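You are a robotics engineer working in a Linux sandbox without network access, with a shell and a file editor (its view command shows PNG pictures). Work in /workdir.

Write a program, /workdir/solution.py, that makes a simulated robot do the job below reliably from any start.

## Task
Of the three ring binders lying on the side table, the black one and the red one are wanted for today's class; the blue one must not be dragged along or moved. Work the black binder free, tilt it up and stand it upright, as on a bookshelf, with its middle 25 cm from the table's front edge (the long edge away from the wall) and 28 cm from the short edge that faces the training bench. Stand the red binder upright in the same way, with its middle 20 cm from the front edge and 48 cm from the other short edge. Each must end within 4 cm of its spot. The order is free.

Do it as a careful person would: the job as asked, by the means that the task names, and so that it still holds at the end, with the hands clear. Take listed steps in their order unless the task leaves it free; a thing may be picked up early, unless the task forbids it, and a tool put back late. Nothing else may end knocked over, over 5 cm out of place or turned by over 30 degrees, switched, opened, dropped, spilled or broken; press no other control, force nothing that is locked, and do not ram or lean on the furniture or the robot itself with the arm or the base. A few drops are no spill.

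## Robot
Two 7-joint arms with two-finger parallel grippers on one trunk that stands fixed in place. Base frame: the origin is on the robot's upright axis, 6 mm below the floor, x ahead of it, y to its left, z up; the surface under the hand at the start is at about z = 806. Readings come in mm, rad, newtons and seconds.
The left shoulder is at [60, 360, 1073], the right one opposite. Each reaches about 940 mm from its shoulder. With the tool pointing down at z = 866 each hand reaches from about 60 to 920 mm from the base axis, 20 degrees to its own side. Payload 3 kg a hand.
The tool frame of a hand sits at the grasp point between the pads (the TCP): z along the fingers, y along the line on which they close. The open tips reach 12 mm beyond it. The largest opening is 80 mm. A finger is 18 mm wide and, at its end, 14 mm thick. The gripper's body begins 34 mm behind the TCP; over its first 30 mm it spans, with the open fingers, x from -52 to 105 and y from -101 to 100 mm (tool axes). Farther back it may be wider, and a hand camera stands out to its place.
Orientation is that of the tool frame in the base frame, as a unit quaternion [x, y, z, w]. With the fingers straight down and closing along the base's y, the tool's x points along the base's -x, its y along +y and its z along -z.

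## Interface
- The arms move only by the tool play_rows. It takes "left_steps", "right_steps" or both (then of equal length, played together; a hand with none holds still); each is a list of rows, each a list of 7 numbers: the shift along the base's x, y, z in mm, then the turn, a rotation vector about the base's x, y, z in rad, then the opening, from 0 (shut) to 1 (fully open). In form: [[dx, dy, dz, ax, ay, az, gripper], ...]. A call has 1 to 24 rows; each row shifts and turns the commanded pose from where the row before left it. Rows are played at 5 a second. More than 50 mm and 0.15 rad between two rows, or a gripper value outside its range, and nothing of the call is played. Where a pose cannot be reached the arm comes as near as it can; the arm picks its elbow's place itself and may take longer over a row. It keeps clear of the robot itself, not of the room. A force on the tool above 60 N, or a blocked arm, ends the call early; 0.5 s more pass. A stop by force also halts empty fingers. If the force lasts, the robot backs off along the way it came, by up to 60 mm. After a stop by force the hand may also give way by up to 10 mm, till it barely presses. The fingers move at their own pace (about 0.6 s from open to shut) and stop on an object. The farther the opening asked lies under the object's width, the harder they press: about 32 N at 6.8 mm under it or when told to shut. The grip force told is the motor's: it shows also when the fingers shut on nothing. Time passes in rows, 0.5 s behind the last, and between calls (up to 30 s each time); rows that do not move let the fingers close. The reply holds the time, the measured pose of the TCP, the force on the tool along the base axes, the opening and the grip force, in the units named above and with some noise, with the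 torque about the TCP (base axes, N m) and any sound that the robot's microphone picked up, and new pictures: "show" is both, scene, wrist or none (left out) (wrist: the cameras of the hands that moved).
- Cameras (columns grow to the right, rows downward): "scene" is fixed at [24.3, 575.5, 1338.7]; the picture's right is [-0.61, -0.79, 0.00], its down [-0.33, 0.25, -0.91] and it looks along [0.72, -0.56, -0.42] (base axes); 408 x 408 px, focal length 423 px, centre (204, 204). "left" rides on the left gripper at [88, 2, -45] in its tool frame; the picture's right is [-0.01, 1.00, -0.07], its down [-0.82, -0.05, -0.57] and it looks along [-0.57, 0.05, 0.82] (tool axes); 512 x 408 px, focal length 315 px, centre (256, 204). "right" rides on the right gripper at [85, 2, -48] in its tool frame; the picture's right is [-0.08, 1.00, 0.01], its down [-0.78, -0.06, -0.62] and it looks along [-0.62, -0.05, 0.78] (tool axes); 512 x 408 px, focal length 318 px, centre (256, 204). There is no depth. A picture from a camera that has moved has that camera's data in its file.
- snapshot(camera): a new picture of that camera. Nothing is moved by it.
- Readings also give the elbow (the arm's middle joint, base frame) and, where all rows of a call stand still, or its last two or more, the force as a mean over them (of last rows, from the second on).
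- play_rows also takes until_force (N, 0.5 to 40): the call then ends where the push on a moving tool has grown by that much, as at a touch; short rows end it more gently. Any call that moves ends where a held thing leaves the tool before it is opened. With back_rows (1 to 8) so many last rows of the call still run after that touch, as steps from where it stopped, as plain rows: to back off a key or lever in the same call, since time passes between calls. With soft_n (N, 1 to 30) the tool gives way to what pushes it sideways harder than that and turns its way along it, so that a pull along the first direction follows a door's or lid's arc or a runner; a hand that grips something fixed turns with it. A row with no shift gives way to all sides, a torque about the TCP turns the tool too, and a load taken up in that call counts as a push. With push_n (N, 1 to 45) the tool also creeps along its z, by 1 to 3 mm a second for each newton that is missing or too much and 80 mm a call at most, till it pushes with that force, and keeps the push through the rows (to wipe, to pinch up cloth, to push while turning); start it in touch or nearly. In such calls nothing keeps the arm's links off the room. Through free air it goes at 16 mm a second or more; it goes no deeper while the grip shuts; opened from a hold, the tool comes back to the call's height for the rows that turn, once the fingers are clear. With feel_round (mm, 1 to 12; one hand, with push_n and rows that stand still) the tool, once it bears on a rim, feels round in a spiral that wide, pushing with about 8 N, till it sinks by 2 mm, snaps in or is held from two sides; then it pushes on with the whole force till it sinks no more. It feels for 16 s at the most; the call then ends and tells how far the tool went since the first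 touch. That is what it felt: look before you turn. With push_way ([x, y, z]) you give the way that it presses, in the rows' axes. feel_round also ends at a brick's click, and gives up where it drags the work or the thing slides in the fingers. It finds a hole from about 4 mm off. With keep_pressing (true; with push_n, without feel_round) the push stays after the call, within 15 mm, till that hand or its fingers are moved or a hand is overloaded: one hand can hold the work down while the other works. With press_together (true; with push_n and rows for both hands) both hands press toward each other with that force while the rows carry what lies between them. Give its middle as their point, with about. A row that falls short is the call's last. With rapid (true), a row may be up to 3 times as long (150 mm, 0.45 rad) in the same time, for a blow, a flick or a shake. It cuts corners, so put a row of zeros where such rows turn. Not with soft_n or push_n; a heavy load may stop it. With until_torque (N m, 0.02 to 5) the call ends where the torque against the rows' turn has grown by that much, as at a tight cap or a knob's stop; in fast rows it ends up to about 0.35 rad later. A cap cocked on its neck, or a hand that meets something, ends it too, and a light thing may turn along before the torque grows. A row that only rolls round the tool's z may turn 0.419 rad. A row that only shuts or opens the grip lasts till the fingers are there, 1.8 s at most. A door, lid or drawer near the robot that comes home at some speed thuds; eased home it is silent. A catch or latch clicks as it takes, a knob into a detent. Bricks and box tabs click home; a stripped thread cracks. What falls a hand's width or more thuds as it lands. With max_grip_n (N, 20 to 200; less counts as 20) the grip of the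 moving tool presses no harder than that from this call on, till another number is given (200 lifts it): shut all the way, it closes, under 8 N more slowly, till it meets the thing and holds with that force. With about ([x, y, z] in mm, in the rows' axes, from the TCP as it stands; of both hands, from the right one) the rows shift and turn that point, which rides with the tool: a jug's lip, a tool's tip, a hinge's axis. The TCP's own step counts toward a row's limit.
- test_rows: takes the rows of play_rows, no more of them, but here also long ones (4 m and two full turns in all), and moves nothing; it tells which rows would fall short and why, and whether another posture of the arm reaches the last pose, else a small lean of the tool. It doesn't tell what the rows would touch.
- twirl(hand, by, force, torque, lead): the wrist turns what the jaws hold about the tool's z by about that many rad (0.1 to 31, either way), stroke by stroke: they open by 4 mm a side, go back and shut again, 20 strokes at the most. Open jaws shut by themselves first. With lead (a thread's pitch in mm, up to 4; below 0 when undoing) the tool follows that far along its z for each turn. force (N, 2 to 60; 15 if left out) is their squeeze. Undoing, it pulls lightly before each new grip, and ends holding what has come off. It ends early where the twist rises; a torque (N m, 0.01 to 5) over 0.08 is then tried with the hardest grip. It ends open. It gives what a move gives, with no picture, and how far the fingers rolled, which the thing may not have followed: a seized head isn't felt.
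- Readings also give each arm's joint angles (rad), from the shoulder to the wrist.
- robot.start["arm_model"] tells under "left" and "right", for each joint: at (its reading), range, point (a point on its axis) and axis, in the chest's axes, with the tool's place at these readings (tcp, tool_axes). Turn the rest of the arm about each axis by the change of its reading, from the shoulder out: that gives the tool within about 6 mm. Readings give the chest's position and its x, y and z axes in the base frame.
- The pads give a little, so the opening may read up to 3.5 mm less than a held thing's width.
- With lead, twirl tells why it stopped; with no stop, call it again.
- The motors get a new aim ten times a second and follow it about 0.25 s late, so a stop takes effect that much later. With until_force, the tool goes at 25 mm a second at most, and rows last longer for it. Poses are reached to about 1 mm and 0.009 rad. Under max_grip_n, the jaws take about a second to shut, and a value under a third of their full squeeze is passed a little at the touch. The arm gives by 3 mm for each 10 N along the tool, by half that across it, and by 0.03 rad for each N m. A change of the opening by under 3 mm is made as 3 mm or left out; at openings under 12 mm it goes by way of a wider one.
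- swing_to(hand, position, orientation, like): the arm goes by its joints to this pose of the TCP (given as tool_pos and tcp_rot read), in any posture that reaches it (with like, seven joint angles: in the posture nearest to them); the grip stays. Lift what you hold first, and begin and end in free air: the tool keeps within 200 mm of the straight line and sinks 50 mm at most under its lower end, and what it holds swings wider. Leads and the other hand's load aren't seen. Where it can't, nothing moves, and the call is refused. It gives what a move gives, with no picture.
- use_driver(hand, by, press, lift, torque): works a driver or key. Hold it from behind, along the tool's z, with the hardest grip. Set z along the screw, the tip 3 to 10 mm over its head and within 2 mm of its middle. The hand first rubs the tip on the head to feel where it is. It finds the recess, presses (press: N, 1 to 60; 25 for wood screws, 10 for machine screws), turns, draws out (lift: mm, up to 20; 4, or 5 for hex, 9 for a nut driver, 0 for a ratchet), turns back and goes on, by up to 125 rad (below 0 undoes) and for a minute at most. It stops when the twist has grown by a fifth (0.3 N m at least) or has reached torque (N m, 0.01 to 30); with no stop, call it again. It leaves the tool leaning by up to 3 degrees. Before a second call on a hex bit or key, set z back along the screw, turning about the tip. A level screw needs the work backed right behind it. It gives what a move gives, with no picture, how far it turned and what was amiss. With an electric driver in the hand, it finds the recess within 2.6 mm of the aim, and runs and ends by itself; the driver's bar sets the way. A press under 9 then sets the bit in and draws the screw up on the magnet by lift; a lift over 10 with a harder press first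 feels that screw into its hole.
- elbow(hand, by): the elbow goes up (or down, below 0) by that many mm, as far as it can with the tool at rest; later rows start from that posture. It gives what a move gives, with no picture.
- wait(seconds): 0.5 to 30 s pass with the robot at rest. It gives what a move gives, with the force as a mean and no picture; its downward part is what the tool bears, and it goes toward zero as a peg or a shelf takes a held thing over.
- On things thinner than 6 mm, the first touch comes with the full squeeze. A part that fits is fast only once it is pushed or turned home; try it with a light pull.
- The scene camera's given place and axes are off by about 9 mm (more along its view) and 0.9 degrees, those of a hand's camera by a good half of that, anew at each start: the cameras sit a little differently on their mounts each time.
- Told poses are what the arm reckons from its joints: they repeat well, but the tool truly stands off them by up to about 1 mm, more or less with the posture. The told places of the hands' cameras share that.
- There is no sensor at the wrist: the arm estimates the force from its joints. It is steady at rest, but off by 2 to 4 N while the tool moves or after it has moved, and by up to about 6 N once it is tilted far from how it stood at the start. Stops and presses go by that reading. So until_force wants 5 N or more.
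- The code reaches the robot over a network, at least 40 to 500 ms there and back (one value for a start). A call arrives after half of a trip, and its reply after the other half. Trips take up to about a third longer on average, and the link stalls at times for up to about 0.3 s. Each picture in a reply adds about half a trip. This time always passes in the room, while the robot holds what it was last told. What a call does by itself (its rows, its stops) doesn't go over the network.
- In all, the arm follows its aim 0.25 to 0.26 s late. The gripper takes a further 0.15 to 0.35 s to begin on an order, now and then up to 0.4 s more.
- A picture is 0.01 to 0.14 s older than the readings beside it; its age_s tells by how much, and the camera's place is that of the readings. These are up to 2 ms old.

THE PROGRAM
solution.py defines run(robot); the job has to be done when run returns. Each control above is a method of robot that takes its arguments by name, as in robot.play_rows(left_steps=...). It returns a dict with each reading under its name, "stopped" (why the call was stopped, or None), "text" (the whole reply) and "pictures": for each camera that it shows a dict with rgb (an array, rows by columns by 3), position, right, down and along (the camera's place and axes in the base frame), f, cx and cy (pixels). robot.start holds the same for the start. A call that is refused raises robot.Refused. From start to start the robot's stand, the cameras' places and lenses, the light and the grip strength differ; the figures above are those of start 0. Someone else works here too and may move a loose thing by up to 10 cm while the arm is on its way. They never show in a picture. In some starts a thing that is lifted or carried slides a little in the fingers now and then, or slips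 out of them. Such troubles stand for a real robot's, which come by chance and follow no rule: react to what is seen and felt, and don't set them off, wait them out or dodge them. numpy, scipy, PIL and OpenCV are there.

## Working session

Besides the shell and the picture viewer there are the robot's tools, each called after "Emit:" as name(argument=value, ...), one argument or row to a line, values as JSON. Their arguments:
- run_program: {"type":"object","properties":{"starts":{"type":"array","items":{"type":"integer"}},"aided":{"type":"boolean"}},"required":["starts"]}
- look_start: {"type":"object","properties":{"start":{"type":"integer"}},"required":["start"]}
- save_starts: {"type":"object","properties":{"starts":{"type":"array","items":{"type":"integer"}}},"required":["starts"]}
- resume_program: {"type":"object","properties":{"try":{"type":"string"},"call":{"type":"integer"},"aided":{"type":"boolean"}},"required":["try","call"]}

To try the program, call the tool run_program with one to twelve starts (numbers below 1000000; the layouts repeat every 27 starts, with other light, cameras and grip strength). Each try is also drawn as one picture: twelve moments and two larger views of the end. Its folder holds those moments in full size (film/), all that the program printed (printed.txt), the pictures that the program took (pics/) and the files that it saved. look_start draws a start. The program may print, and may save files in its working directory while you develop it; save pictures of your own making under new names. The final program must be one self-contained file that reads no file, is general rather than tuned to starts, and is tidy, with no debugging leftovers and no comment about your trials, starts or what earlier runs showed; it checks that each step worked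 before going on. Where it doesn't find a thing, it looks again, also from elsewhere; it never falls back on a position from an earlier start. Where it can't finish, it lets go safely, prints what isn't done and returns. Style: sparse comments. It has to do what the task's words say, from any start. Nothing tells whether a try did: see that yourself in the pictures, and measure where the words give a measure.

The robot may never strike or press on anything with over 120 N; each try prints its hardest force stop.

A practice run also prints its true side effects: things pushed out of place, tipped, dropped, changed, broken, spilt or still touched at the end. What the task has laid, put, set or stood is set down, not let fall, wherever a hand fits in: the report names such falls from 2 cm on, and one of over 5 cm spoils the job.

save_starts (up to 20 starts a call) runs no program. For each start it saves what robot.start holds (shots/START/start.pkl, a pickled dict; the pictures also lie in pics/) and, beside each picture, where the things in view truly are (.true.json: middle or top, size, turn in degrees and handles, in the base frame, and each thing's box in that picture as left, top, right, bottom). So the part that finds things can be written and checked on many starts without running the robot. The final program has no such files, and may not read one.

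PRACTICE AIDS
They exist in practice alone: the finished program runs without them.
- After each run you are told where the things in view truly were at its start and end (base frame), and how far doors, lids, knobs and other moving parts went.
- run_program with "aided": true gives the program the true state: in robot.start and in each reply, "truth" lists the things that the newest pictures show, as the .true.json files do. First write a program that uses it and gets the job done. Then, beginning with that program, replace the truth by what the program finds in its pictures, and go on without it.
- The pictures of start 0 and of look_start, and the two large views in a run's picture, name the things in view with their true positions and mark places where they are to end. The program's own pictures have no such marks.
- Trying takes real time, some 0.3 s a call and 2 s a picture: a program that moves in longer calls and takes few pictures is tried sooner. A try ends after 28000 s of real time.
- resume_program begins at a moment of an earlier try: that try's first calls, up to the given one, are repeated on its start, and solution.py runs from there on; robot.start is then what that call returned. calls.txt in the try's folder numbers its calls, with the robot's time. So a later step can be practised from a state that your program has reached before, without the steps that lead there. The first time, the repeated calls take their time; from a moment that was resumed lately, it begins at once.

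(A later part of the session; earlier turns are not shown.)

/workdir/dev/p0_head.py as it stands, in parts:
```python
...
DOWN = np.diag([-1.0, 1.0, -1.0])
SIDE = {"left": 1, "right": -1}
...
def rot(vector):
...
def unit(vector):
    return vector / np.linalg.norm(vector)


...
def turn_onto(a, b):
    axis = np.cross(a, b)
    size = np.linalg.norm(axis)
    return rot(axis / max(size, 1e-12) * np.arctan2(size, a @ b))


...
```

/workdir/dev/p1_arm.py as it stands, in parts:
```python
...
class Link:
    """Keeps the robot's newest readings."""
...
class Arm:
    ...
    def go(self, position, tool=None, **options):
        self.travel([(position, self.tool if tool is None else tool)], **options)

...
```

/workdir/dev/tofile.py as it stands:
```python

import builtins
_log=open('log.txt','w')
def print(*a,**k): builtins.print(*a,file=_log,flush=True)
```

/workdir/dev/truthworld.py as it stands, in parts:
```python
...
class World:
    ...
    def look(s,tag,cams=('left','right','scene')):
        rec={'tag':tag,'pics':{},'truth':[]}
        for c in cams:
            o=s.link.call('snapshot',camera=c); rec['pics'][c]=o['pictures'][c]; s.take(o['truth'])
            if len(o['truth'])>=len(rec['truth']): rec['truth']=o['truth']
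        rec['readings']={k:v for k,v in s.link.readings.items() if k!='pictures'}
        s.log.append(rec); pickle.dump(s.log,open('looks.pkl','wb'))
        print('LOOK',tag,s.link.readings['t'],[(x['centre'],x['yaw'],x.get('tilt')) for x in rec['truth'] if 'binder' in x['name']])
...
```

```bash
cd /workdir/dev && cat p2_see.py; cat off.py t1.py t2.py lk.py
```

```text
COLOURS = ("black", "red", "blue")
A4_BINDER = np.array([318.0, 285.0, 78.0])
TABLE_HEIGHT_GUESS = 800.0
LYING, STANDING = np.eye(3), upright(Y)

# Top end, foot, open edge, spine, back cover, front cover; corners anticlockwise from outside.
FACES = np.array([[0, 1, 3, 2], [4, 6, 7, 5], [0, 4, 5, 1], [2, 3, 7, 6], [0, 2, 6, 4], [1, 5, 7, 3]])
SPINE, COVERS = 3, (4, 5)
FACE_OF = {(face[k - 1], face[k]): index for index, face in enumerate(FACES) for k in range(4)}
EDGES = [(a, b, face, FACE_OF[b, a]) for (a, b), face in FACE_OF.items() if a < b]


def ramp(value, zero, one):
    return np.clip((value - zero) / (one - zero), 0, 1)


def sample(image, pixels):
    columns = np.clip(np.rint(pixels[..., 0]), 0, image.shape[1] - 1).astype(int)
    rows = np.clip(np.rint(pixels[..., 1]), 0, image.shape[0] - 1).astype(int)
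    return image[rows, columns]


def profile(image, pixels):
    return cv2.remap(image, pixels.astype(np.float32), None, cv2.INTER_LINEAR, borderMode=cv2.BORDER_REPLICATE)


def facing(corners, eye):
    a, b, c = (corners[..., FACES[:, k], :] for k in range(3))
    return np.sum(np.cross(b - a, c - a) * (eye - a), axis=-1) > 0


def meets(box, points, rays):
    start, rays = (points - box.centre) @ box.axes, rays @ box.axes + 1e-9
    low, high = (-box.size / 2 - start) / rays, (box.size / 2 - start) / rays
    return np.maximum(np.minimum(low, high).max(1), 0.025) < np.minimum(np.maximum(low, high).min(1), 1)


def screened(points, eye, binders):
    return np.any([meets(binder, points, eye - points) for binder in binders], axis=0)


class View:
    """A picture, white-balanced and sorted by the binders' colours, with the robot masked out."""

    def __init__(self, camera, picture, mounts, spheres):
        self.camera, self.mounts = camera, mounts
        self.told_eye = np.array(picture["position"], float)
        self.told_axes = np.column_stack([picture["right"], picture["down"], picture["along"]])
        self.focal, self.middle = picture["f"], np.array([picture["cx"], picture["cy"]]) - 0.5
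        rgb = cv2.GaussianBlur(np.asarray(picture["rgb"], np.float32), (0, 0), 0.8)
        self.extent = np.array(rgb.shape[1::-1])
        self.free = self.unmasked(spheres)

        pixels = rgb[self.free][::7]
        shade = pixels.min(1)
        low, high = np.percentile(shade, [60, 92])
        self.rgb = rgb / np.maximum(np.median(pixels[(shade >= low) & (shade <= high)], axis=0), 1)
        r, g, b = np.moveaxis(self.rgb, 2, 0)
        red = ramp((r - np.maximum(g, (g + b) / 2)) / (r + 0.12), 0.22, 0.36)
        blue = ramp((b - np.maximum(r, (r + g) / 2)) / (b + 0.12), 0.2, 0.32)
        black = ramp(self.rgb.max(2), 0.56, 0.42) * (1 - red) * (1 - blue)
        self.colour = {"black": black, "red": red, "blue": blue}

    def unmasked(self, spheres):
        grid = np.stack(np.meshgrid(*(np.arange(1.5, size, 4) for size in self.extent)), axis=-1)
        rays = np.dstack([(grid - self.middle) / self.focal, np.ones(grid.shape[:2])]) @ self.told_axes.T
        rays /= np.linalg.norm(rays, axis=2, keepdims=True)
        offsets = spheres[:, :3] - self.told_eye
        tangent = np.sum(offsets ** 2, axis=1) - spheres[:, 3] ** 2
        hit = (rays @ offsets[tangent > 0].T > np.sqrt(tangent[tangent > 0])).any(2)
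        return cv2.resize(hit.astype(np.uint8), tuple(self.extent.tolist()), interpolation=cv2.INTER_NEAREST) == 0

    @property
    def eye(self):
        return self.told_eye + self.told_axes @ self.mounts[self.camera][:3]

    def project(self, points):
        local = (points - self.eye) @ (self.told_axes @ rot(self.mounts[self.camera][3:]))
        depth = np.maximum(local[..., 2], 20)
        return local[..., :2] / depth[..., None] * self.focal + self.middle, depth

    def shows(self, pixels):
        return ((pixels > 1) & (pixels < self.extent - 2)).all(-1) & sample(self.free, pixels)

    def bare(self):
        """Where neither a binder nor the robot is near."""
        busy = (sum(self.colour.values()) > 0.6) | ~self.free
        return cv2.dilate(busy.astype(np.uint8), np.ones((9, 9), np.uint8)) == 0

    def row_sums(self, name):
        """Running sums of the evidence for a binder, for faces with paper or a label and for covers."""
        own = self.colour[name]
        plain = np.clip(1 - sum(self.colour.values()), 0, 1)
        other = sum(self.colour[n] for n in ("red", "blue") if n != name)
        maps = [own - 0.15 * plain - 0.5 * other, own - plain - 0.6 * other]
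        return [np.cumsum(np.pad((m * self.free)[1:-1, 1:-1], 1), axis=1) for m in maps]

    def evidence(self, sums, corners):
        """The evidence inside the outline of each candidate wedge, by Green's theorem."""
        pixels, depth = self.project(corners)
        front = facing(corners, self.eye)
        steps = ((np.arange(10) + 0.5) / 10)[:, None]
        total = np.zeros(len(corners))
        for a, b, left, right in EDGES:
            run = pixels[:, b] - pixels[:, a] + 1e-6
            ends = np.sort(np.clip(([0, self.extent[1] - 1] - pixels[:, a, 1:]) / run[:, 1:], 0, 1), axis=1)
            start, run = pixels[:, a] + run * ends[:, :1], run * (ends[:, 1:] - ends[:, :1])
            along = start[:, None] + run[:, None] * steps
            for face, sign in ((left, -1), (right, 1)):
                seen = front[:, face]
                total[seen] += sign * run[seen, 1] * sample(sums[face in COVERS], along[seen]).mean(1)
        return total * (depth.min(1) > 40) * (depth.mean(1) / self.focal) ** 2

    def find_edge(self, points, direction, inside, reach, name=None):
        """Seeks a colour step across a model edge. Gives which points have one, its pixel and its normal."""
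        pixels, depth = self.project(points)
        tangent = self.project(points + unit(direction))[0] - pixels
        normal = tangent[:, ::-1] * [1, -1] / (np.linalg.norm(tangent, axis=1, keepdims=True) + 1e-9)
        normal *= np.sign(np.sum(normal * (pixels - self.project(inside)[0]), axis=1, keepdims=True))
        width = np.clip(reach * self.focal / np.median(depth), 3, 30)
        offsets = np.arange(-width - 3, width + 3.1, 0.5)
        line = pixels[:, None] + normal[:, None] * offsets[:, None]
        rgb = profile(self.rgb, line)
        strength = ndimage.gaussian_filter1d(np.linalg.norm(rgb[:, 8:-4] - rgb[:, 4:-8], axis=2), 1, axis=1)
        score = strength * (strength >= ndimage.maximum_filter1d(strength, 5, axis=1))
        score[:, [0, -1]] = 0
        if name:
            own = profile(self.colour[name], line)
            score *= ramp(own[:, :-12] - own[:, 12:], 0.15, 0.6)
        score *= np.exp(-0.7 * (offsets[6:-6] / width) ** 2)
        found = (score.max(1) > 0.03) & self.shows(line).all(1)
        target = pixels + normal * offsets[6:-6][score.argmax(1), None]
        return found, target[found], normal[found]


def table_marks(view, table, reach):
    """Edge measurements of the table's front edge and ends, as (view, model points, pixels, normals)."""
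    bare, marks = view.bare(), []
    parts, depths = np.linspace(0.01, 0.99, 70), np.linspace(15, 300, 16)
    edges = [(np.c_[0 * parts, parts], table.along)] + [(np.c_[depths, 0 * depths + k], table.inward) for k in (0, 1)]
    for places, direction in edges:
        places = places[sample(bare, view.project(table.at(places))[0])]
        if len(places):
            found, pixels, normals = view.find_edge(table.at(places), direction, table.at([200, 0.5]), reach)
            marks.append((view, places[found], pixels, normals))
    return marks


def binder_marks(view, name, binder, others, reach):
    """Edge measurements of a binder's outline and covers, and how many were sought."""
    corners, marks, sought = binder.corners, [], 0
    front = facing(corners, view.eye)
    for a, b, *faces in EDGES:
        seen = [face for face in faces if front[face]]
        if not seen or max(faces) < SPINE or (len(seen) == 2 and SPINE in faces and max(faces) > SPINE):
            continue
        count = int(np.linalg.norm(corners[b] - corners[a]) / 18)
        parts = CORNERS[a] + (CORNERS[b] - CORNERS[a]) * ((np.arange(count) + 0.5) / count)[:, None]
        points = binder.at(parts)
        parts = parts[view.shows(view.project(points)[0]) & ~screened(points, view.eye, others)]
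        if len(parts):
            inside = corners[FACES[max(seen)]].mean(0)
            found, pixels, normals = view.find_edge(binder.at(parts), corners[b] - corners[a], inside, reach, name)
            marks.append((view, parts[found], pixels, normals))
            sought += len(parts)
    return marks, sought


def likeness(views, name, binder, others):
    """How well the label and the paper block show where this pose has them."""
    paper = Binder(binder.at([0, -0.09, 0.21]), binder.axes, binder.size * [0.93, 0.74, 0.53])
    lengthwise, through = np.mgrid[-0.46:0.46:24j, -0.36:0.4:6j].reshape(2, -1)
    total = 0.0
    for view in views:
        shade = view.rgb.min(2)
        board = np.median(np.r_[shade[(view.colour[name] > 0.8) & view.free], 0.2])
        for face in np.flatnonzero(facing(binder.corners, view.eye)[:4]):
            parts = np.c_[lengthwise, lengthwise, through]
            parts[:, face // 2] = face % 2 - 0.5
            points = binder.at(parts)
            pixels = view.project(points)[0]
            if face == SPINE:
                expected = (np.abs(lengthwise + 0.125) < 0.255) & (np.abs(through) < 0.35)
            else:
                expected = meets(paper, points, points - view.eye)
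            light = ramp(sample(shade, pixels), 1.15 * board + 0.03, 1.5 * board + 0.08)
            seen = view.shows(pixels) & ~screened(points, view.eye, others)
            slant = abs(unit(view.eye - points.mean(0)) @ binder.axes[:, face // 2])
            total += slant * np.sum(seen * (2 * expected - 1) * (2 * light - 1))
    return total


def search_binder(views, name, size, table, postures):
    """Poses whose outline covers the binder's colour in all views, the best first."""
    sums = [view.row_sums(name) for view in views]

    def axes_of(poses, base):
        turn = Rotation.from_rotvec(poses[:, 5:6] * Z) * Rotation.from_rotvec(poses[:, 3:6] * [1, 1, 0])
        return turn.as_matrix() @ base

    def rate(poses, base):
        corners = poses[:, None, :3] + (CORNERS * size) @ axes_of(poses, base).transpose(0, 2, 1)
        areas = np.array([view.evidence(s, corners) for view, s in zip(views, sums)])
        return np.sum(areas / np.sqrt(np.abs(areas) + 3e4), axis=0) - 100 * np.sum(poses[:, 3:5] ** 2, axis=1)

    places = np.array([table.point(depth, along) for depth in np.arange(0, 421, 35)
                       for along in np.arange(table.right, table.left - 200, 35)])
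    random = np.random.default_rng(0)
    results = []
    for base in postures:
        height = np.abs(base[2]) @ size
        poses = np.vstack([np.c_[places + Z * (height / 2 + layer * size[2]), np.tile([0, 0, yaw], (len(places), 1))]
                           for layer in (0, 0.9) for yaw in table.yaw + np.arange(8) * np.pi / 8])
        scores = rate(poses, base)
        for _ in range(3):
            best, spread = poses[scores.argmax()], np.array([18, 18, 8, 0.04, 0.03, 0.12])
            scores[np.linalg.norm((poses - best) * [1, 1, 1, 0, 0, 80], axis=1) < 65] = -np.inf
            for _ in range(9):
                trials = best + random.normal(size=(160, 6)) * spread
                best, spread = trials[np.argsort(rate(trials, base))[-12:]].mean(0), spread * 0.78
            results.append((rate(best[None], base)[0], Binder(best[:3], axes_of(best[None], base)[0], size)))
    return [binder for _, binder in sorted(results, key=lambda result: -result[0])]


def search_table(views):
    """The table's front edge and both ends, or None if one of them does not show."""
    smooth = [cv2.GaussianBlur(view.rgb, (0, 0), 1.2) for view in views]
    bare = [view.bare() for view in views]

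    def contrast(points, across):
        total, count = np.zeros(points.shape[:-1]), np.zeros(points.shape[:-1])
        for view, image, mask in zip(views, smooth, bare):
            pixels = [view.project(points + across * offset)[0] for offset in (-12, -4, 4, 12)]
            seen = np.all([view.shows(p) & sample(mask, p) for p in pixels[::3]], axis=0)
            a, b, c, d = (sample(image, p) for p in pixels)
            step = np.minimum(np.linalg.norm(c - b, axis=-1), np.linalg.norm(d - a, axis=-1))
            total += seen * step ** 2 / (step ** 2 + 0.1 ** 2)
            count += seen
        return total, count

    fronts, alongs = np.arange(400, 780, 3.0), np.arange(-1000, 1200, 3.0)
    lines = []
    for yaw in np.radians(np.arange(-15, 15.1, 0.5)):
        inward, along = rot(Z * yaw).T[:2]
        points = fronts[:, None, None] * inward + alongs[100:-80:12, None] * along + Z * TABLE_HEIGHT_GUESS
        total = contrast(points, inward)[0].sum(1)
        lines.append((total.max(), yaw, fronts[total.argmax()]))
    _, yaw, front = max(lines)
    table = Table(TABLE_HEIGHT_GUESS, yaw, front, 0.0, 0.0)

    edge = table.point(0, alongs[:, None])
    total, count = (ndimage.uniform_filter1d(v, 25) for v in contrast(edge, table.inward))
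    rim = total / np.maximum(count, 0.5)
    total, count = contrast(edge[:, None] + np.arange(15, 260, 12)[:, None] * table.inward, table.along)
    side = total.sum(1) / np.maximum(count.sum(1), 15)
    for end, sign in SIDE.items():
        score = side * (np.roll(rim, 15 * sign) - 0.7 * np.roll(rim, -15 * sign)) * (alongs * sign > 250)
        if score.max() < 0.06:
            return None
        setattr(table, end, alongs[score.argmax()])
    return table


class World:
    """What is known of the table and the binders, and how the cameras truly sit on their mounts."""

    def __init__(self):
        self.mounts = {camera: np.zeros(6) for camera in ("left", "right", "scene")}
        self.size = A4_BINDER
        self.table = None
        self.binders = {}

    def others(self, name):
        return [binder for other, binder in self.binders.items() if other != name]

    def survey(self, views):
        self.table, self.binders = search_table([view for view in views if view.camera != "scene"]), {}
        if self.table is None:
            return False
        self.binders = {name: search_binder(views, name, self.size, self.table, [LYING])[0] for name in COLOURS}
        for reach in (26, 18, 12, 8, 5):
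            for name in COLOURS:
                self.orient(views, name, None)
            self.fit(views, COLOURS, reach, calibrate=True)
        return all(self.agreement(views, name) > 0.5 for name in COLOURS)

    def locate(self, views, name):
        """Seeks a binder afresh; tells whether it was found."""
        before = self.binders[name]
        for self.binders[name] in search_binder(views, name, self.size, self.table, [LYING, STANDING]):
            for reach in (24, 16):
                self.orient(views, name, before)
                self.fit(views, [name], reach)
            if self.track(views, name):
                return True
        self.binders[name] = before
        return False

    def track(self, views, name):
        for reach in (18, 10, 5):
            self.fit(views, [name], reach)
        return self.agreement(views, name) > 0.45

    def orient(self, views, name, before):
        """Picks, of the poses with much the same outline, the one that looks right."""
        binder = self.binders[name]
        quarters = (0, 2) if binder.standing else range(4)
        options = [replace(binder, axes=binder.axes @ rot(Z * k * np.pi / 2) @ rot(X * flip * np.pi))
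                   for k in quarters for flip in (0, 1)]
        scores = [likeness(views, name, option, self.others(name))
                  + (0 if before is None else 8 * np.trace(option.axes.T @ before.axes)) for option in options]
        self.scores = np.sort(scores)[::-1]
        self.binders[name] = options[np.argmax(scores)]

    def agreement(self, views, name):
        """The share of a binder's edges that show where they are thought to be."""
        found = sought = 0
        for view in views:
            marks, count = binder_marks(view, name, self.binders[name], self.others(name), 5)
            found, sought = found + sum(len(mark[1]) for mark in marks), sought + count
        return found / max(sought, 30)

    def fit(self, views, names, reach, calibrate=False):
        """Moves binders onto the edges seen; to calibrate, also their size, the table and the mounts."""
        binders, table, marks = dict(self.binders), self.table, []
        for view in views:
            found = {n: binder_marks(view, n, binders[n], self.others(n), reach)[0] for n in names}
            if calibrate and view.camera != "scene":
                found["table"] = table_marks(view, table, min(reach, 14))
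            marks += [(name, view, *(np.vstack(part) for part in list(zip(*some))[1:]))
                      for name, some in found.items() if some]
        soles = {n: CORNERS[np.argsort(binders[n].corners[:, 2])[:4]] for n in names}
        grounded = [n for n in names if binders[n].at(soles[n])[:, 2].max() < table.height + 32]
        spread = {camera: np.repeat([3.5, 0.006], 3) * (2 if camera == "scene" else 1) for camera in self.mounts}

        def residuals(x):
            extra = x[6 * len(names):]
            if calibrate:
                self.size = A4_BINDER + extra[:3] * [12, 12, 3.5]
                for k, camera in enumerate(self.mounts):
                    self.mounts[camera] = extra[3 + 6 * k:9 + 6 * k] * spread[camera]
                self.table = Table(TABLE_HEIGHT_GUESS + extra[21] * 10, table.yaw + extra[22] / 500,
                                   *(extra[23:] + [table.front, table.right, table.left]))
            for name, change in zip(names, x[:6 * len(names)].reshape(-1, 6)):
                start = binders[name]
                self.binders[name] = Binder(start.centre + change[:3], rot(change[3:] / 200) @ start.axes, self.size)
            things = dict(self.binders, table=self.table)
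            misses = np.concatenate([np.sum((view.project(things[name].at(parts))[0] - pixels) * normals, axis=1)
                                     for name, view, parts, pixels, normals in marks] + [[0]])
            rests = [self.binders[n].at(soles[n])[:, 2] - self.table.height for n in grounded]
            scale = reach / 6
            robust = np.sign(misses) * scale * np.sqrt(np.log1p((misses / scale) ** 2))
            return np.concatenate([robust / 2, x[:6 * len(names)] / 20, extra[:22], *rests])

        start = np.zeros(6 * len(names))
        if calibrate:
            start = np.concatenate([start, (self.size - A4_BINDER) / [12, 12, 3.5],
                                    *(self.mounts[camera] / spread[camera] for camera in self.mounts),
                                    [(table.height - TABLE_HEIGHT_GUESS) / 10, 0, 0, 0, 0]])
        residuals(least_squares(residuals, start, max_nfev=12, x_scale=5).x)

import pickle,sys,time,glob
from PIL import Image
for f in ('p0_head.py','p1_arm.py','p2_see.py'): exec(compile(open('/workdir/dev/'+f).read(),f,'exec'))
np.set_printoptions(precision=1,suppress=True,linewidth=200)
ST=pickle.load(open('/workdir/shots/0/start.pkl','rb'))
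class FL: pass
def views_of(rec,W,cams=None):
    l=FL(); l.readings=dict(ST); l.readings.update(rec['readings'])
    sp=np.vstack([Arm(l,h).spheres() for h in SIDE])
    return [View(c,p,W.mounts,sp) for c,p in rec['pics'].items() if cams is None or c in cams]
def draw(views,W,fn='/tmp/z.png',cols=3,cls=False,sc=1):
    ims=[]
    for v in views:
        im=np.clip(v.rgb*190,0,255).astype(np.uint8).copy()
        if cls: im=(np.dstack([v.colour['red'],v.colour['black'],v.colour['blue']])*200).astype(np.uint8).copy()
        im[~v.free]=im[~v.free]//2+np.array([60,0,60],np.uint8)
        for n,b in W.binders.items():
            p=v.project(b.corners)[0]; fr=facing(b.corners,v.eye)
            for a,c,f1,f2 in EDGES:
                if fr[f1] or fr[f2]: cv2.line(im,tuple(np.rint(p[a]).astype(int).tolist()),tuple(np.rint(p[c]).astype(int).tolist()),(0,255,0) if 3 not in(f1,f2) else (0,255,255),1)
            for m in binder_marks(v,n,b,W.others(n),5)[0]:
                for q in m[2]: cv2.circle(im,tuple(np.rint(q).astype(int).tolist()),1,(255,255,0),-1)
        if W.table:
            P=np.vstack([np.linspace([0,0],[0,1],200),np.linspace([0,0],[400,0],50),np.linspace([0,1],[400,1],50)])
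            for q in v.project(W.table.at(P))[0]: cv2.circle(im,tuple(np.rint(q).astype(int).tolist()),0,(255,0,255),-1)
        o=np.zeros((408,512,3),np.uint8); o[:,:im.shape[1]]=im; ims.append(o)
    while len(ims)%cols: ims.append(ims[0]*0)
    im=Image.fromarray(np.vstack([np.hstack(ims[i:i+cols]) for i in range(0,len(ims),cols)]))
    im.resize((int(im.width*sc),int(im.height*sc)),Image.LANCZOS).save(fn)
def tb(rec): return dict(zip(COLOURS,[x for x in rec['truth'] if 'binder' in x['name']]))
from off import *
for d in sys.argv[1:]:
    L=pickle.load(open(d+'/looks.pkl','rb')); W=World(); t0=time.time()
    V=views_of(L[0],W)+views_of(L[1],W,('left','right'))+views_of(L[2],W,[h for h in SIDE if L[2]['readings'][h+'_tool_pos'][2]>1150])
    o=W.orient; ms=[]
    def orient(*a): o(*a); ms.append(W.scores[0]-W.scores[1])
    W.orient=orient
    ok=W.survey(V); T=tb(L[0]); del W.orient
    if W.table is None: print(d,'no table'); draw(V,W); continue
    tt=[x for r in L for x in r['truth'] if 'table top' in x['name']]
    print(d[-7:],ok,'%.0fs'%(time.time()-t0),'tab',W.table.at([370,.5])-tt[0]['top'] if tt else '','len %.0f'%(W.table.left-W.table.right),'sz',W.size-T['red']['size'][::-1],
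      *[f"{W.binders[n].centre-T[n]['centre']} {np.degrees(np.linalg.norm(rotvec(W.binders[n].axes@rot(-Z*W.table.yaw)))):.0f} {W.agreement(V,n):.2f}" for n in COLOURS],np.round(ms[:3]+ms[-3:]).astype(int))
    pickle.dump((W.mounts,W.size,vars(W.table),{n:vars(b) for n,b in W.binders.items()}),open('/tmp/w_'+d.split('/')[-1]+'.pkl','wb'))
    draw(V,W)
from off import *
for d in sys.argv[1:]:
    L=pickle.load(open(d+'/looks.pkl','rb')); W=World(); t0=time.time()
    V=views_of(L[0],W)+views_of(L[1],W,('left','right'))+views_of(L[2],W,[h for h in SIDE if L[2]['readings'][h+'_tool_pos'][2]>1150])
    T=tb(L[0]); W.table=search_table([v for v in V[:5] if v.camera!='scene'])
    W.binders={n:search_binder(V,n,W.size,W.table,[LYING])[0] for n in COLOURS}
    print(d[-7:],W.table.left-W.table.right,*[f"{W.binders[n].centre-T[n]['centre']} {np.degrees(rotvec(W.binders[n].axes@rot(-Z*W.table.yaw)))}" for n in COLOURS])
    keep=dict(W.binders)
    for n,k in T.items():
        Tt,Wd,H=k['size']; a=np.arcsin(min(1,(k['foot_top_z'][1]-k['foot_top_z'][0]-Tt)/Wd))
        W.binders[n]=Binder(np.array(k['centre']),rot(Z*W.table.yaw)@rot(X*a),np.array([H,Wd,Tt]))
    for n in COLOURS:
        b=W.binders[n]; print('     ',n,np.array([likeness(V,n,replace(b,axes=b.axes@rot(Z*k*np.pi/2)@rot(X*f*np.pi)),W.others(n)) for k in range(4) for f in (0,1)]).round())
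    W.binders=keep
    draw(V,W,cls=True,sc=.8)
import sys,pickle,numpy as np
from PIL import Image, ImageDraw
# lk.py cols scale run:index:cam ...
cols=int(sys.argv[1]); sc=float(sys.argv[2]); ims=[]
for a in sys.argv[3:]:
    r,i,cs=a.split(':'); L=pickle.load(open(f'/workdir/runs/{r}/looks.pkl','rb'))
    for j in i.split(','):
      for c in cs:
        c={'l':'left','r':'right','s':'scene'}[c]
        if c in L[int(j)]['pics']:
            im=Image.fromarray(L[int(j)]['pics'][c]['rgb']); ImageDraw.Draw(im).text((3,3),f"{r} {j} {L[int(j)]['tag']} {c}",fill=(255,255,0)); ims.append(im)
o=Image.new('RGB',(512*cols,408*-(-len(ims)//cols)))
for k,i in enumerate(ims): o.paste(i,(k%cols*512,k//cols*408))
o.resize((int(o.width*sc),int(o.height*sc)),Image.LANCZOS).save('/tmp/z.png')
```

```bash
cd /workdir/dev && python3 lk.py 3 0.9 009_start3:0,1:lrs 009_start3:-1:lrs
```

```text
(no output)
```

View /tmp/z.png

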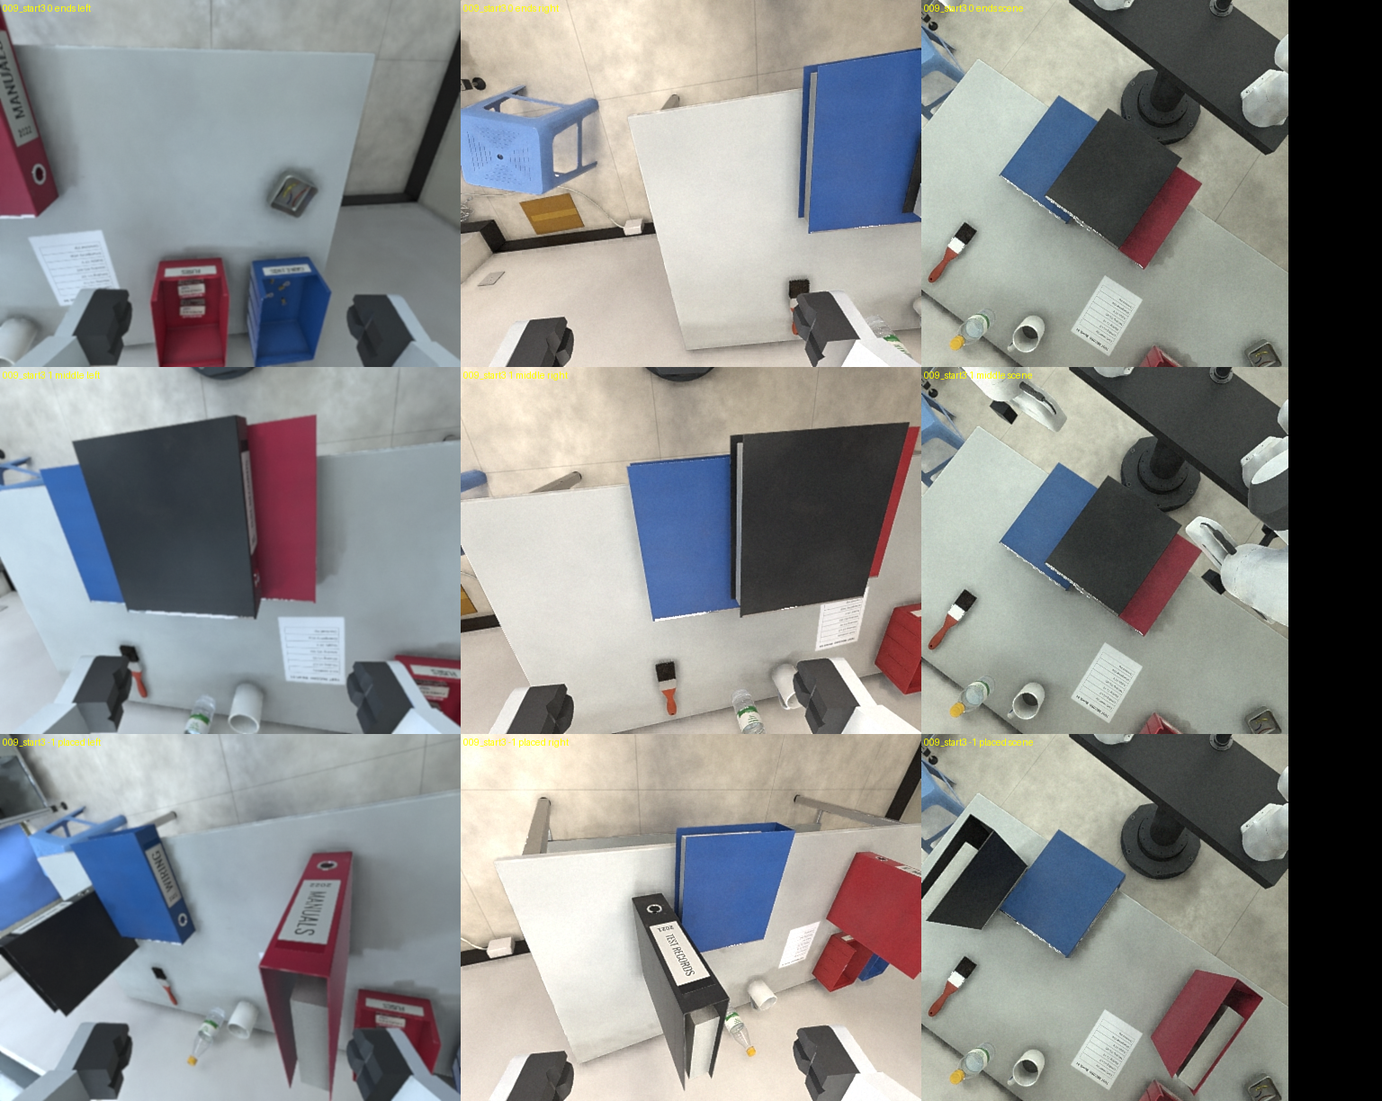

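```bash
cd /workdir/dev && cat > collect.py <<'EOF'

class Job:
    def __init__(self, robot):
        self.link = Link(robot)
        self.arms = {hand: Arm(self.link, hand) for hand in SIDE}
        self.world = World(self.link, self.arms)
        self.gaze = {hand: arm.tool.T @ robot.start["pictures"][hand]["along"] for hand, arm in self.arms.items()}
        self.eye = {hand: arm.tool.T @ (robot.start["pictures"][hand]["position"] - arm.position) for hand, arm in self.arms.items()}

    def view_pose(self, arm, eye, target, yaw):
        eye = np.array(eye, float)
        tool = rot(Z * yaw) @ DOWN
        tool = turn_onto(tool @ self.gaze[arm.hand], unit(target - eye)) @ tool
        return eye - tool @ self.eye[arm.hand], tool

    def work(self):
        for tag, eye, target, yaw in (("ends", (520, 540, 1300), (700, 590, 800), 0),
                                      ("flank", (600, 560, 1200), (650, 80, 850), -1.2),
                                      ("front", (310, 200, 1260), (620, 60, 850), 0),
                                      ("park", (370, 470, 1330), (700, 170, 880), -0.5)):
            for hand, arm in self.arms.items():
                f = lambda p: np.array([p[0], (110 if tag == "ends" else 50) + p[1] * arm.side, p[2]], float)
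                try: arm.go(*self.view_pose(arm, f(eye), f(target), yaw * arm.side), step=45)
                except Setback as s: print("SETBACK", s)
            self.world.look(tag)

def run(robot):
    Job(robot).work()
EOF
cat p0_head.py tofile.py p1_arm.py truthworld.py collect.py > ../solution.py
```

```text
(no output)
```

Emit:
run_program(
  starts=[27,28],
  aided=true,
)

```text
start 27: the program ran to its end; ended at 28 s after 20 calls; force stops 0; side effects: none; picture: runs/010_start27/film.png
truly, at the start (base frame, mm): ring binder middle [636.0, 60.0, 911.0], turned 94.0 degrees; side table top top [910.0, 129.0, 806.0], turned -176.0 degrees; ring binder middle [636.0, 112.0, 837.0], turned 94.0 degrees; ring binder middle [687.0, -160.0, 837.0], turned 94.0 degrees
truly, at the end (base frame, mm): ring binder middle [636.0, 60.0, 911.0], turned 94.0 degrees; side table top top [910.0, 129.0, 806.0], turned -176.0 degrees; ring binder middle [636.0, 112.0, 837.0], turned 94.0 degrees; ring binder middle [687.0, -160.0, 837.0], turned 94.0 degrees

start 28: the program ran to its end; ended at 22 s after 20 calls; force stops 0; side effects: none; picture: runs/010_start28/film.png
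truly, at the start (base frame, mm): ring binder middle [694.0, 70.0, 906.0], turned 89.0 degrees; ring binder middle [669.0, 122.0, 834.0], turned 89.0 degrees; ring binder middle [690.0, -160.0, 834.0], turned 89.0 degrees
truly, at the end (base frame, mm): ring binder middle [694.0, 70.0, 906.0], turned 89.0 degrees; ring binder middle [669.0, 122.0, 834.0], turned 89.0 degrees; ring binder middle [690.0, -160.0, 834.0], turned 89.0 degrees
```

```bash
cd /workdir/dev && grep -v LOOK ../runs/010_start27/log.txt | cut -c1-200; python3 lk.py 4 0.8 010_start27:0,1,2,3:lr 010_start27:0,1,2,3:s
```

```text
   2.3 l go [590.2, 662.6, 1228.8] f [-2.1, 0.6, 0.2] w 80.0 0.1 q [-0.27  0.41 -0.24  1.09 -0.15  1.89 -0.46] 
   4.8 r go [593.2, -444.0, 1236.6] f [3.2, 0.0, -0.6] w 80.0 0.0 q [ 0.01  0.08 -0.13  1.51 -0.1   1.75 -0.08] 
   9.8 l go [621.9, 513.3, 1180.8] f [-2.5, -0.7, -0.2] w 80.0 0.1 q [-0.31  0.16 -0.04  1.57  0.25  1.57 -1.69] 
   13.3 r go [627.4, -416.0, 1187.8] f [0.7, -2.0, 0.0] w 80.0 0.0 q [-0.09  0.1  -0.15  1.65  0.39  1.55 -1.59] 
   17.8 l go [398.2, 229.3, 1212.6] f [-1.0, -0.5, 0.4] w 80.0 0.0 q [-0.21 -0.68  0.35  2.3   0.39  1.52 -0.1 ] 
   20.6 r go [399.3, -135.1, 1221.1] f [2.9, -0.9, -0.7] w 80.0 0.1 q [ 0.02 -0.65  0.37  2.29  0.41  1.33  0.13] 
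   24.4 l go [447.1, 465.6, 1294.4] f [-0.7, -0.2, -0.4] w 80.0 0.0 q [-0.23 -0.45 -0.08  1.95  0.11  1.65 -0.88] 
   26.4 r go [448.5, -369.6, 1300.9] f [3.3, -0.4, 0.6] w 80.0 0.1 q [ 0.   -0.56 -0.11  2.06  0.18  1.55 -0.67] 
```

View /tmp/z.png

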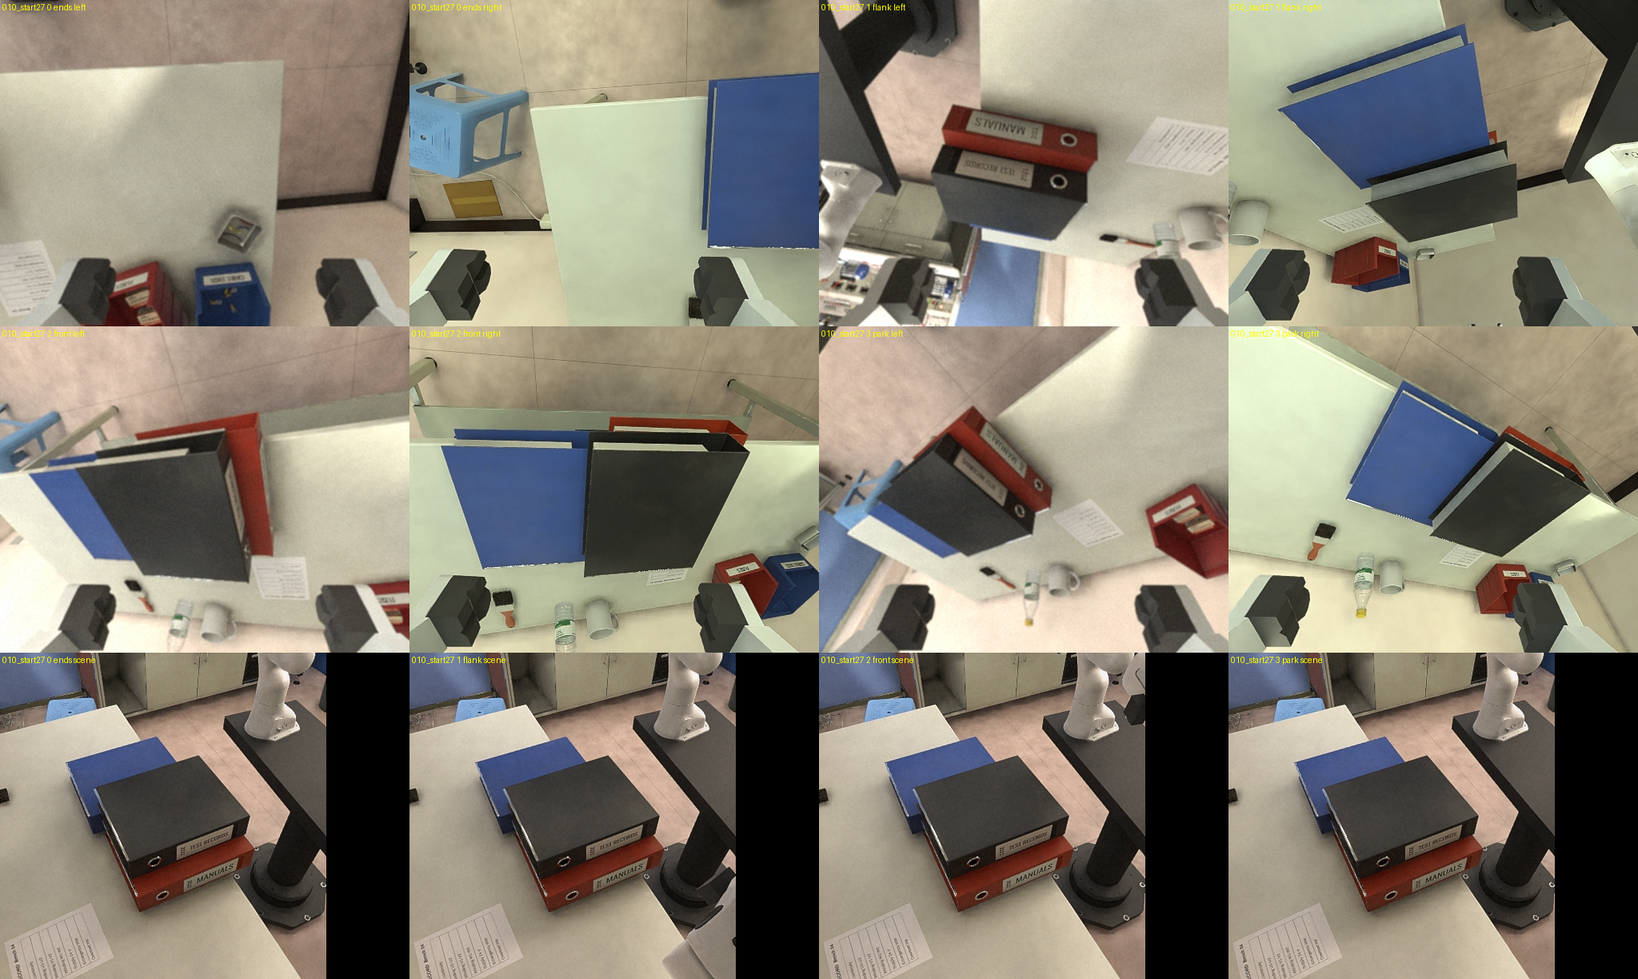

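```bash
cd /workdir/dev && sed -i 's/(600, 560, 1200)/(620, 520, 1250)/; s/(310, 200, 1260)/(300, 170, 1220)/' collect.py && cat p0_head.py tofile.py p1_arm.py truthworld.py collect.py > ../solution.py; nproc; free -g | head -2
```

```text
2
               total        used        free      shared  buff/cache   available
Mem:               3           0           3           0           0           3
```

Emit:
run_program(
  starts=[29,30,31,32,33,34,35,36,37,38,39,40],
  aided=true,
)

```text
start 29: the program ran to its end; ended at 24 s after 20 calls; force stops 0; side effects: none; picture: runs/011_start29/film.png
truly, at the start (base frame, mm): ring binder middle [673.0, 77.0, 910.0], turned 93.0 degrees; side table top top [942.0, 186.0, 803.0], turned -177.0 degrees; ring binder middle [667.0, 184.0, 835.0], turned 93.0 degrees; ring binder middle [681.0, -107.0, 835.0], turned 93.0 degrees
truly, at the end (base frame, mm): ring binder middle [673.0, 77.0, 910.0], turned 93.0 degrees; side table top top [942.0, 186.0, 803.0], turned -177.0 degrees; ring binder middle [667.0, 184.0, 835.0], turned 93.0 degrees; ring binder middle [681.0, -107.0, 835.0], turned 93.0 degrees

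start 30: the program ran to its end; ended at 24 s after 20 calls; force stops 0; side effects: none; picture: runs/011_start30/film.png
truly, at the start (base frame, mm): ring binder middle [628.0, 114.0, 900.0], turned 94.0 degrees; side table top top [905.0, 231.0, 794.0], turned -176.0 degrees; ring binder middle [630.0, 223.0, 826.0], turned 94.0 degrees; ring binder middle [676.0, -58.0, 826.0], turned 94.0 degrees
truly, at the end (base frame, mm): ring binder middle [628.0, 114.0, 900.0], turned 94.0 degrees; side table top top [905.0, 231.0, 794.0], turned -176.0 degrees; ring binder middle [630.0, 223.0, 826.0], turned 94.0 degrees; ring binder middle [676.0, -58.0, 826.0], turned 94.0 degrees

start 31: the program ran to its end; ended at 31 s after 20 calls; force stops 0; side effects: none; picture: runs/011_start31/film.png
truly, at the start (base frame, mm): ring binder middle [658.0, -130.0, 908.0], turned 85.0 degrees; side table top top [952.0, 18.0, 798.0], turned 175.0 degrees; ring binder middle [675.0, 54.0, 831.0], turned 85.0 degrees; ring binder middle [648.0, -235.0, 831.0], turned 85.0 degrees
truly, at the end (base frame, mm): ring binder middle [658.0, -130.0, 908.0], turned 85.0 degrees; side table top top [952.0, 18.0, 798.0], turned 175.0 degrees; ring binder middle [675.0, 54.0, 831.0], turned 85.0 degrees; ring binder middle [648.0, -235.0, 831.0], turned 85.0 degrees

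start 32: the program ran to its end; ended at 22 s after 20 calls; force stops 0; side effects: none; picture: runs/011_start32/film.png
truly, at the start (base frame, mm): ring binder middle [689.0, -15.0, 902.0], turned 89.0 degrees; side table top top [979.0, 78.0, 793.0], turned 178.0 degrees; ring binder middle [704.0, 97.0, 825.0], turned 88.0 degrees; ring binder middle [722.0, -186.0, 825.0], turned 88.0 degrees
truly, at the end (base frame, mm): ring binder middle [689.0, -15.0, 902.0], turned 89.0 degrees; side table top top [979.0, 78.0, 793.0], turned 178.0 degrees; ring binder middle [704.0, 97.0, 825.0], turned 88.0 degrees; ring binder middle [722.0, -186.0, 825.0], turned 88.0 degrees

start 33: the program ran to its end; ended at 29 s after 20 calls; force stops 0; side effects: none; picture: runs/011_start33/film.png
truly, at the start (base frame, mm): ring binder middle [668.0, 186.0, 907.0], turned 96.0 degrees; ring binder middle [628.0, 227.0, 834.0], turned 96.0 degrees; ring binder middle [663.0, -82.0, 834.0], turned 96.0 degrees
truly, at the end (base frame, mm): ring binder middle [668.0, 186.0, 907.0], turned 96.0 degrees; ring binder middle [628.0, 227.0, 834.0], turned 96.0 degrees; ring binder middle [663.0, -82.0, 834.0], turned 96.0 degrees

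start 34: the program ran to its end; ended at 32 s after 20 calls; force stops 0; side effects: none; picture: runs/011_start34/film.png
truly, at the start (base frame, mm): ring binder middle [657.0, 14.0, 905.0], turned 96.0 degrees; side table top top [913.0, 218.0, 795.0], turned -173.0 degrees; ring binder middle [634.0, 196.0, 828.0], turned 97.0 degrees; ring binder middle [669.0, -92.0, 828.0], turned 97.0 degrees
truly, at the end (base frame, mm): ring binder middle [657.0, 14.0, 905.0], turned 96.0 degrees; side table top top [913.0, 218.0, 795.0], turned -173.0 degrees; ring binder middle [634.0, 196.0, 828.0], turned 97.0 degrees; ring binder middle [669.0, -92.0, 828.0], turned 97.0 degrees

start 35: the program ran to its end; ended at 26 s after 20 calls; force stops 0; side effects: none; picture: runs/011_start35/film.png
truly, at the start (base frame, mm): ring binder middle [670.0, 92.0, 894.0], turned 90.0 degrees; side table top top [951.0, 140.0, 791.0], turned -180.0 degrees; ring binder middle [675.0, 140.0, 822.0], turned 90.0 degrees; ring binder middle [716.0, -149.0, 822.0], turned 90.0 degrees
truly, at the end (base frame, mm): ring binder middle [670.0, 92.0, 894.0], turned 90.0 degrees; side table top top [951.0, 140.0, 791.0], turned -180.0 degrees; ring binder middle [675.0, 140.0, 822.0], turned 90.0 degrees; ring binder middle [716.0, -149.0, 822.0], turned 90.0 degrees

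start 36: the program ran to its end; ended at 30 s after 20 calls; force stops 0; side effects: none; picture: runs/011_start36/film.png
truly, at the start (base frame, mm): ring binder middle [645.0, 14.0, 915.0], turned 84.0 degrees; side table top top [932.0, 33.0, 802.0], turned 174.0 degrees; ring binder middle [656.0, 65.0, 836.0], turned 84.0 degrees; ring binder middle [665.0, -228.0, 836.0], turned 84.0 degrees
truly, at the end (base frame, mm): ring binder middle [645.0, 14.0, 915.0], turned 84.0 degrees; side table top top [932.0, 33.0, 802.0], turned 174.0 degrees; ring binder middle [656.0, 65.0, 836.0], turned 84.0 degrees; ring binder middle [665.0, -228.0, 836.0], turned 84.0 degrees

start 37: the program ran to its end; ended at 31 s after 20 calls; force stops 0; side effects: none; picture: runs/011_start37/film.png
truly, at the start (base frame, mm): ring binder middle [682.0, 27.0, 898.0], turned 85.0 degrees; side table top top [971.0, 50.0, 795.0], turned 175.0 degrees; ring binder middle [697.0, 84.0, 826.0], turned 85.0 degrees; ring binder middle [706.0, -216.0, 826.0], turned 85.0 degrees
truly, at the end (base frame, mm): ring binder middle [682.0, 27.0, 898.0], turned 85.0 degrees; side table top top [971.0, 50.0, 795.0], turned 175.0 degrees; ring binder middle [697.0, 84.0, 826.0], turned 85.0 degrees; ring binder middle [706.0, -216.0, 826.0], turned 85.0 degrees

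start 38: the program ran to its end; ended at 24 s after 20 calls; force stops 0; side effects: none; picture: runs/011_start38/film.png
truly, at the start (base frame, mm): ring binder middle [631.0, -18.0, 905.0], turned 93.0 degrees; side table top top [900.0, 173.0, 796.0], turned -177.0 degrees; ring binder middle [621.0, 167.0, 828.0], turned 93.0 degrees; ring binder middle [636.0, -120.0, 828.0], turned 93.0 degrees
truly, at the end (base frame, mm): ring binder middle [631.0, -18.0, 905.0], turned 93.0 degrees; side table top top [900.0, 173.0, 796.0], turned -177.0 degrees; ring binder middle [621.0, 167.0, 828.0], turned 93.0 degrees; ring binder middle [636.0, -120.0, 828.0], turned 93.0 degrees

start 39: the program ran to its end; ended at 23 s after 20 calls; force stops 0; side effects: none; picture: runs/011_start39/film.png
truly, at the start (base frame, mm): ring binder middle [650.0, -21.0, 912.0], turned 92.0 degrees; side table top top [922.0, 163.0, 802.0], turned -178.0 degrees; ring binder middle [643.0, 166.0, 835.0], turned 92.0 degrees; ring binder middle [653.0, -125.0, 835.0], turned 92.0 degrees
truly, at the end (base frame, mm): ring binder middle [650.0, -21.0, 912.0], turned 92.0 degrees; side table top top [922.0, 163.0, 802.0], turned -178.0 degrees; ring binder middle [643.0, 166.0, 835.0], turned 92.0 degrees; ring binder middle [653.0, -125.0, 835.0], turned 92.0 degrees

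start 40: the program ran to its end; ended at 25 s after 20 calls; force stops 0; side effects: none; picture: runs/011_start40/film.png
truly, at the start (base frame, mm): ring binder middle [618.0, -128.0, 919.0], turned 84.0 degrees; side table top top [914.0, 14.0, 809.0], turned 174.0 degrees; ring binder middle [638.0, 57.0, 842.0], turned 84.0 degrees; ring binder middle [607.0, -232.0, 842.0], turned 84.0 degrees
truly, at the end (base frame, mm): ring binder middle [618.0, -128.0, 919.0], turned 84.0 degrees; side table top top [914.0, 14.0, 809.0], turned 174.0 degrees; ring binder middle [638.0, 57.0, 842.0], turned 84.0 degrees; ring binder middle [607.0, -232.0, 842.0], turned 84.0 degrees
```

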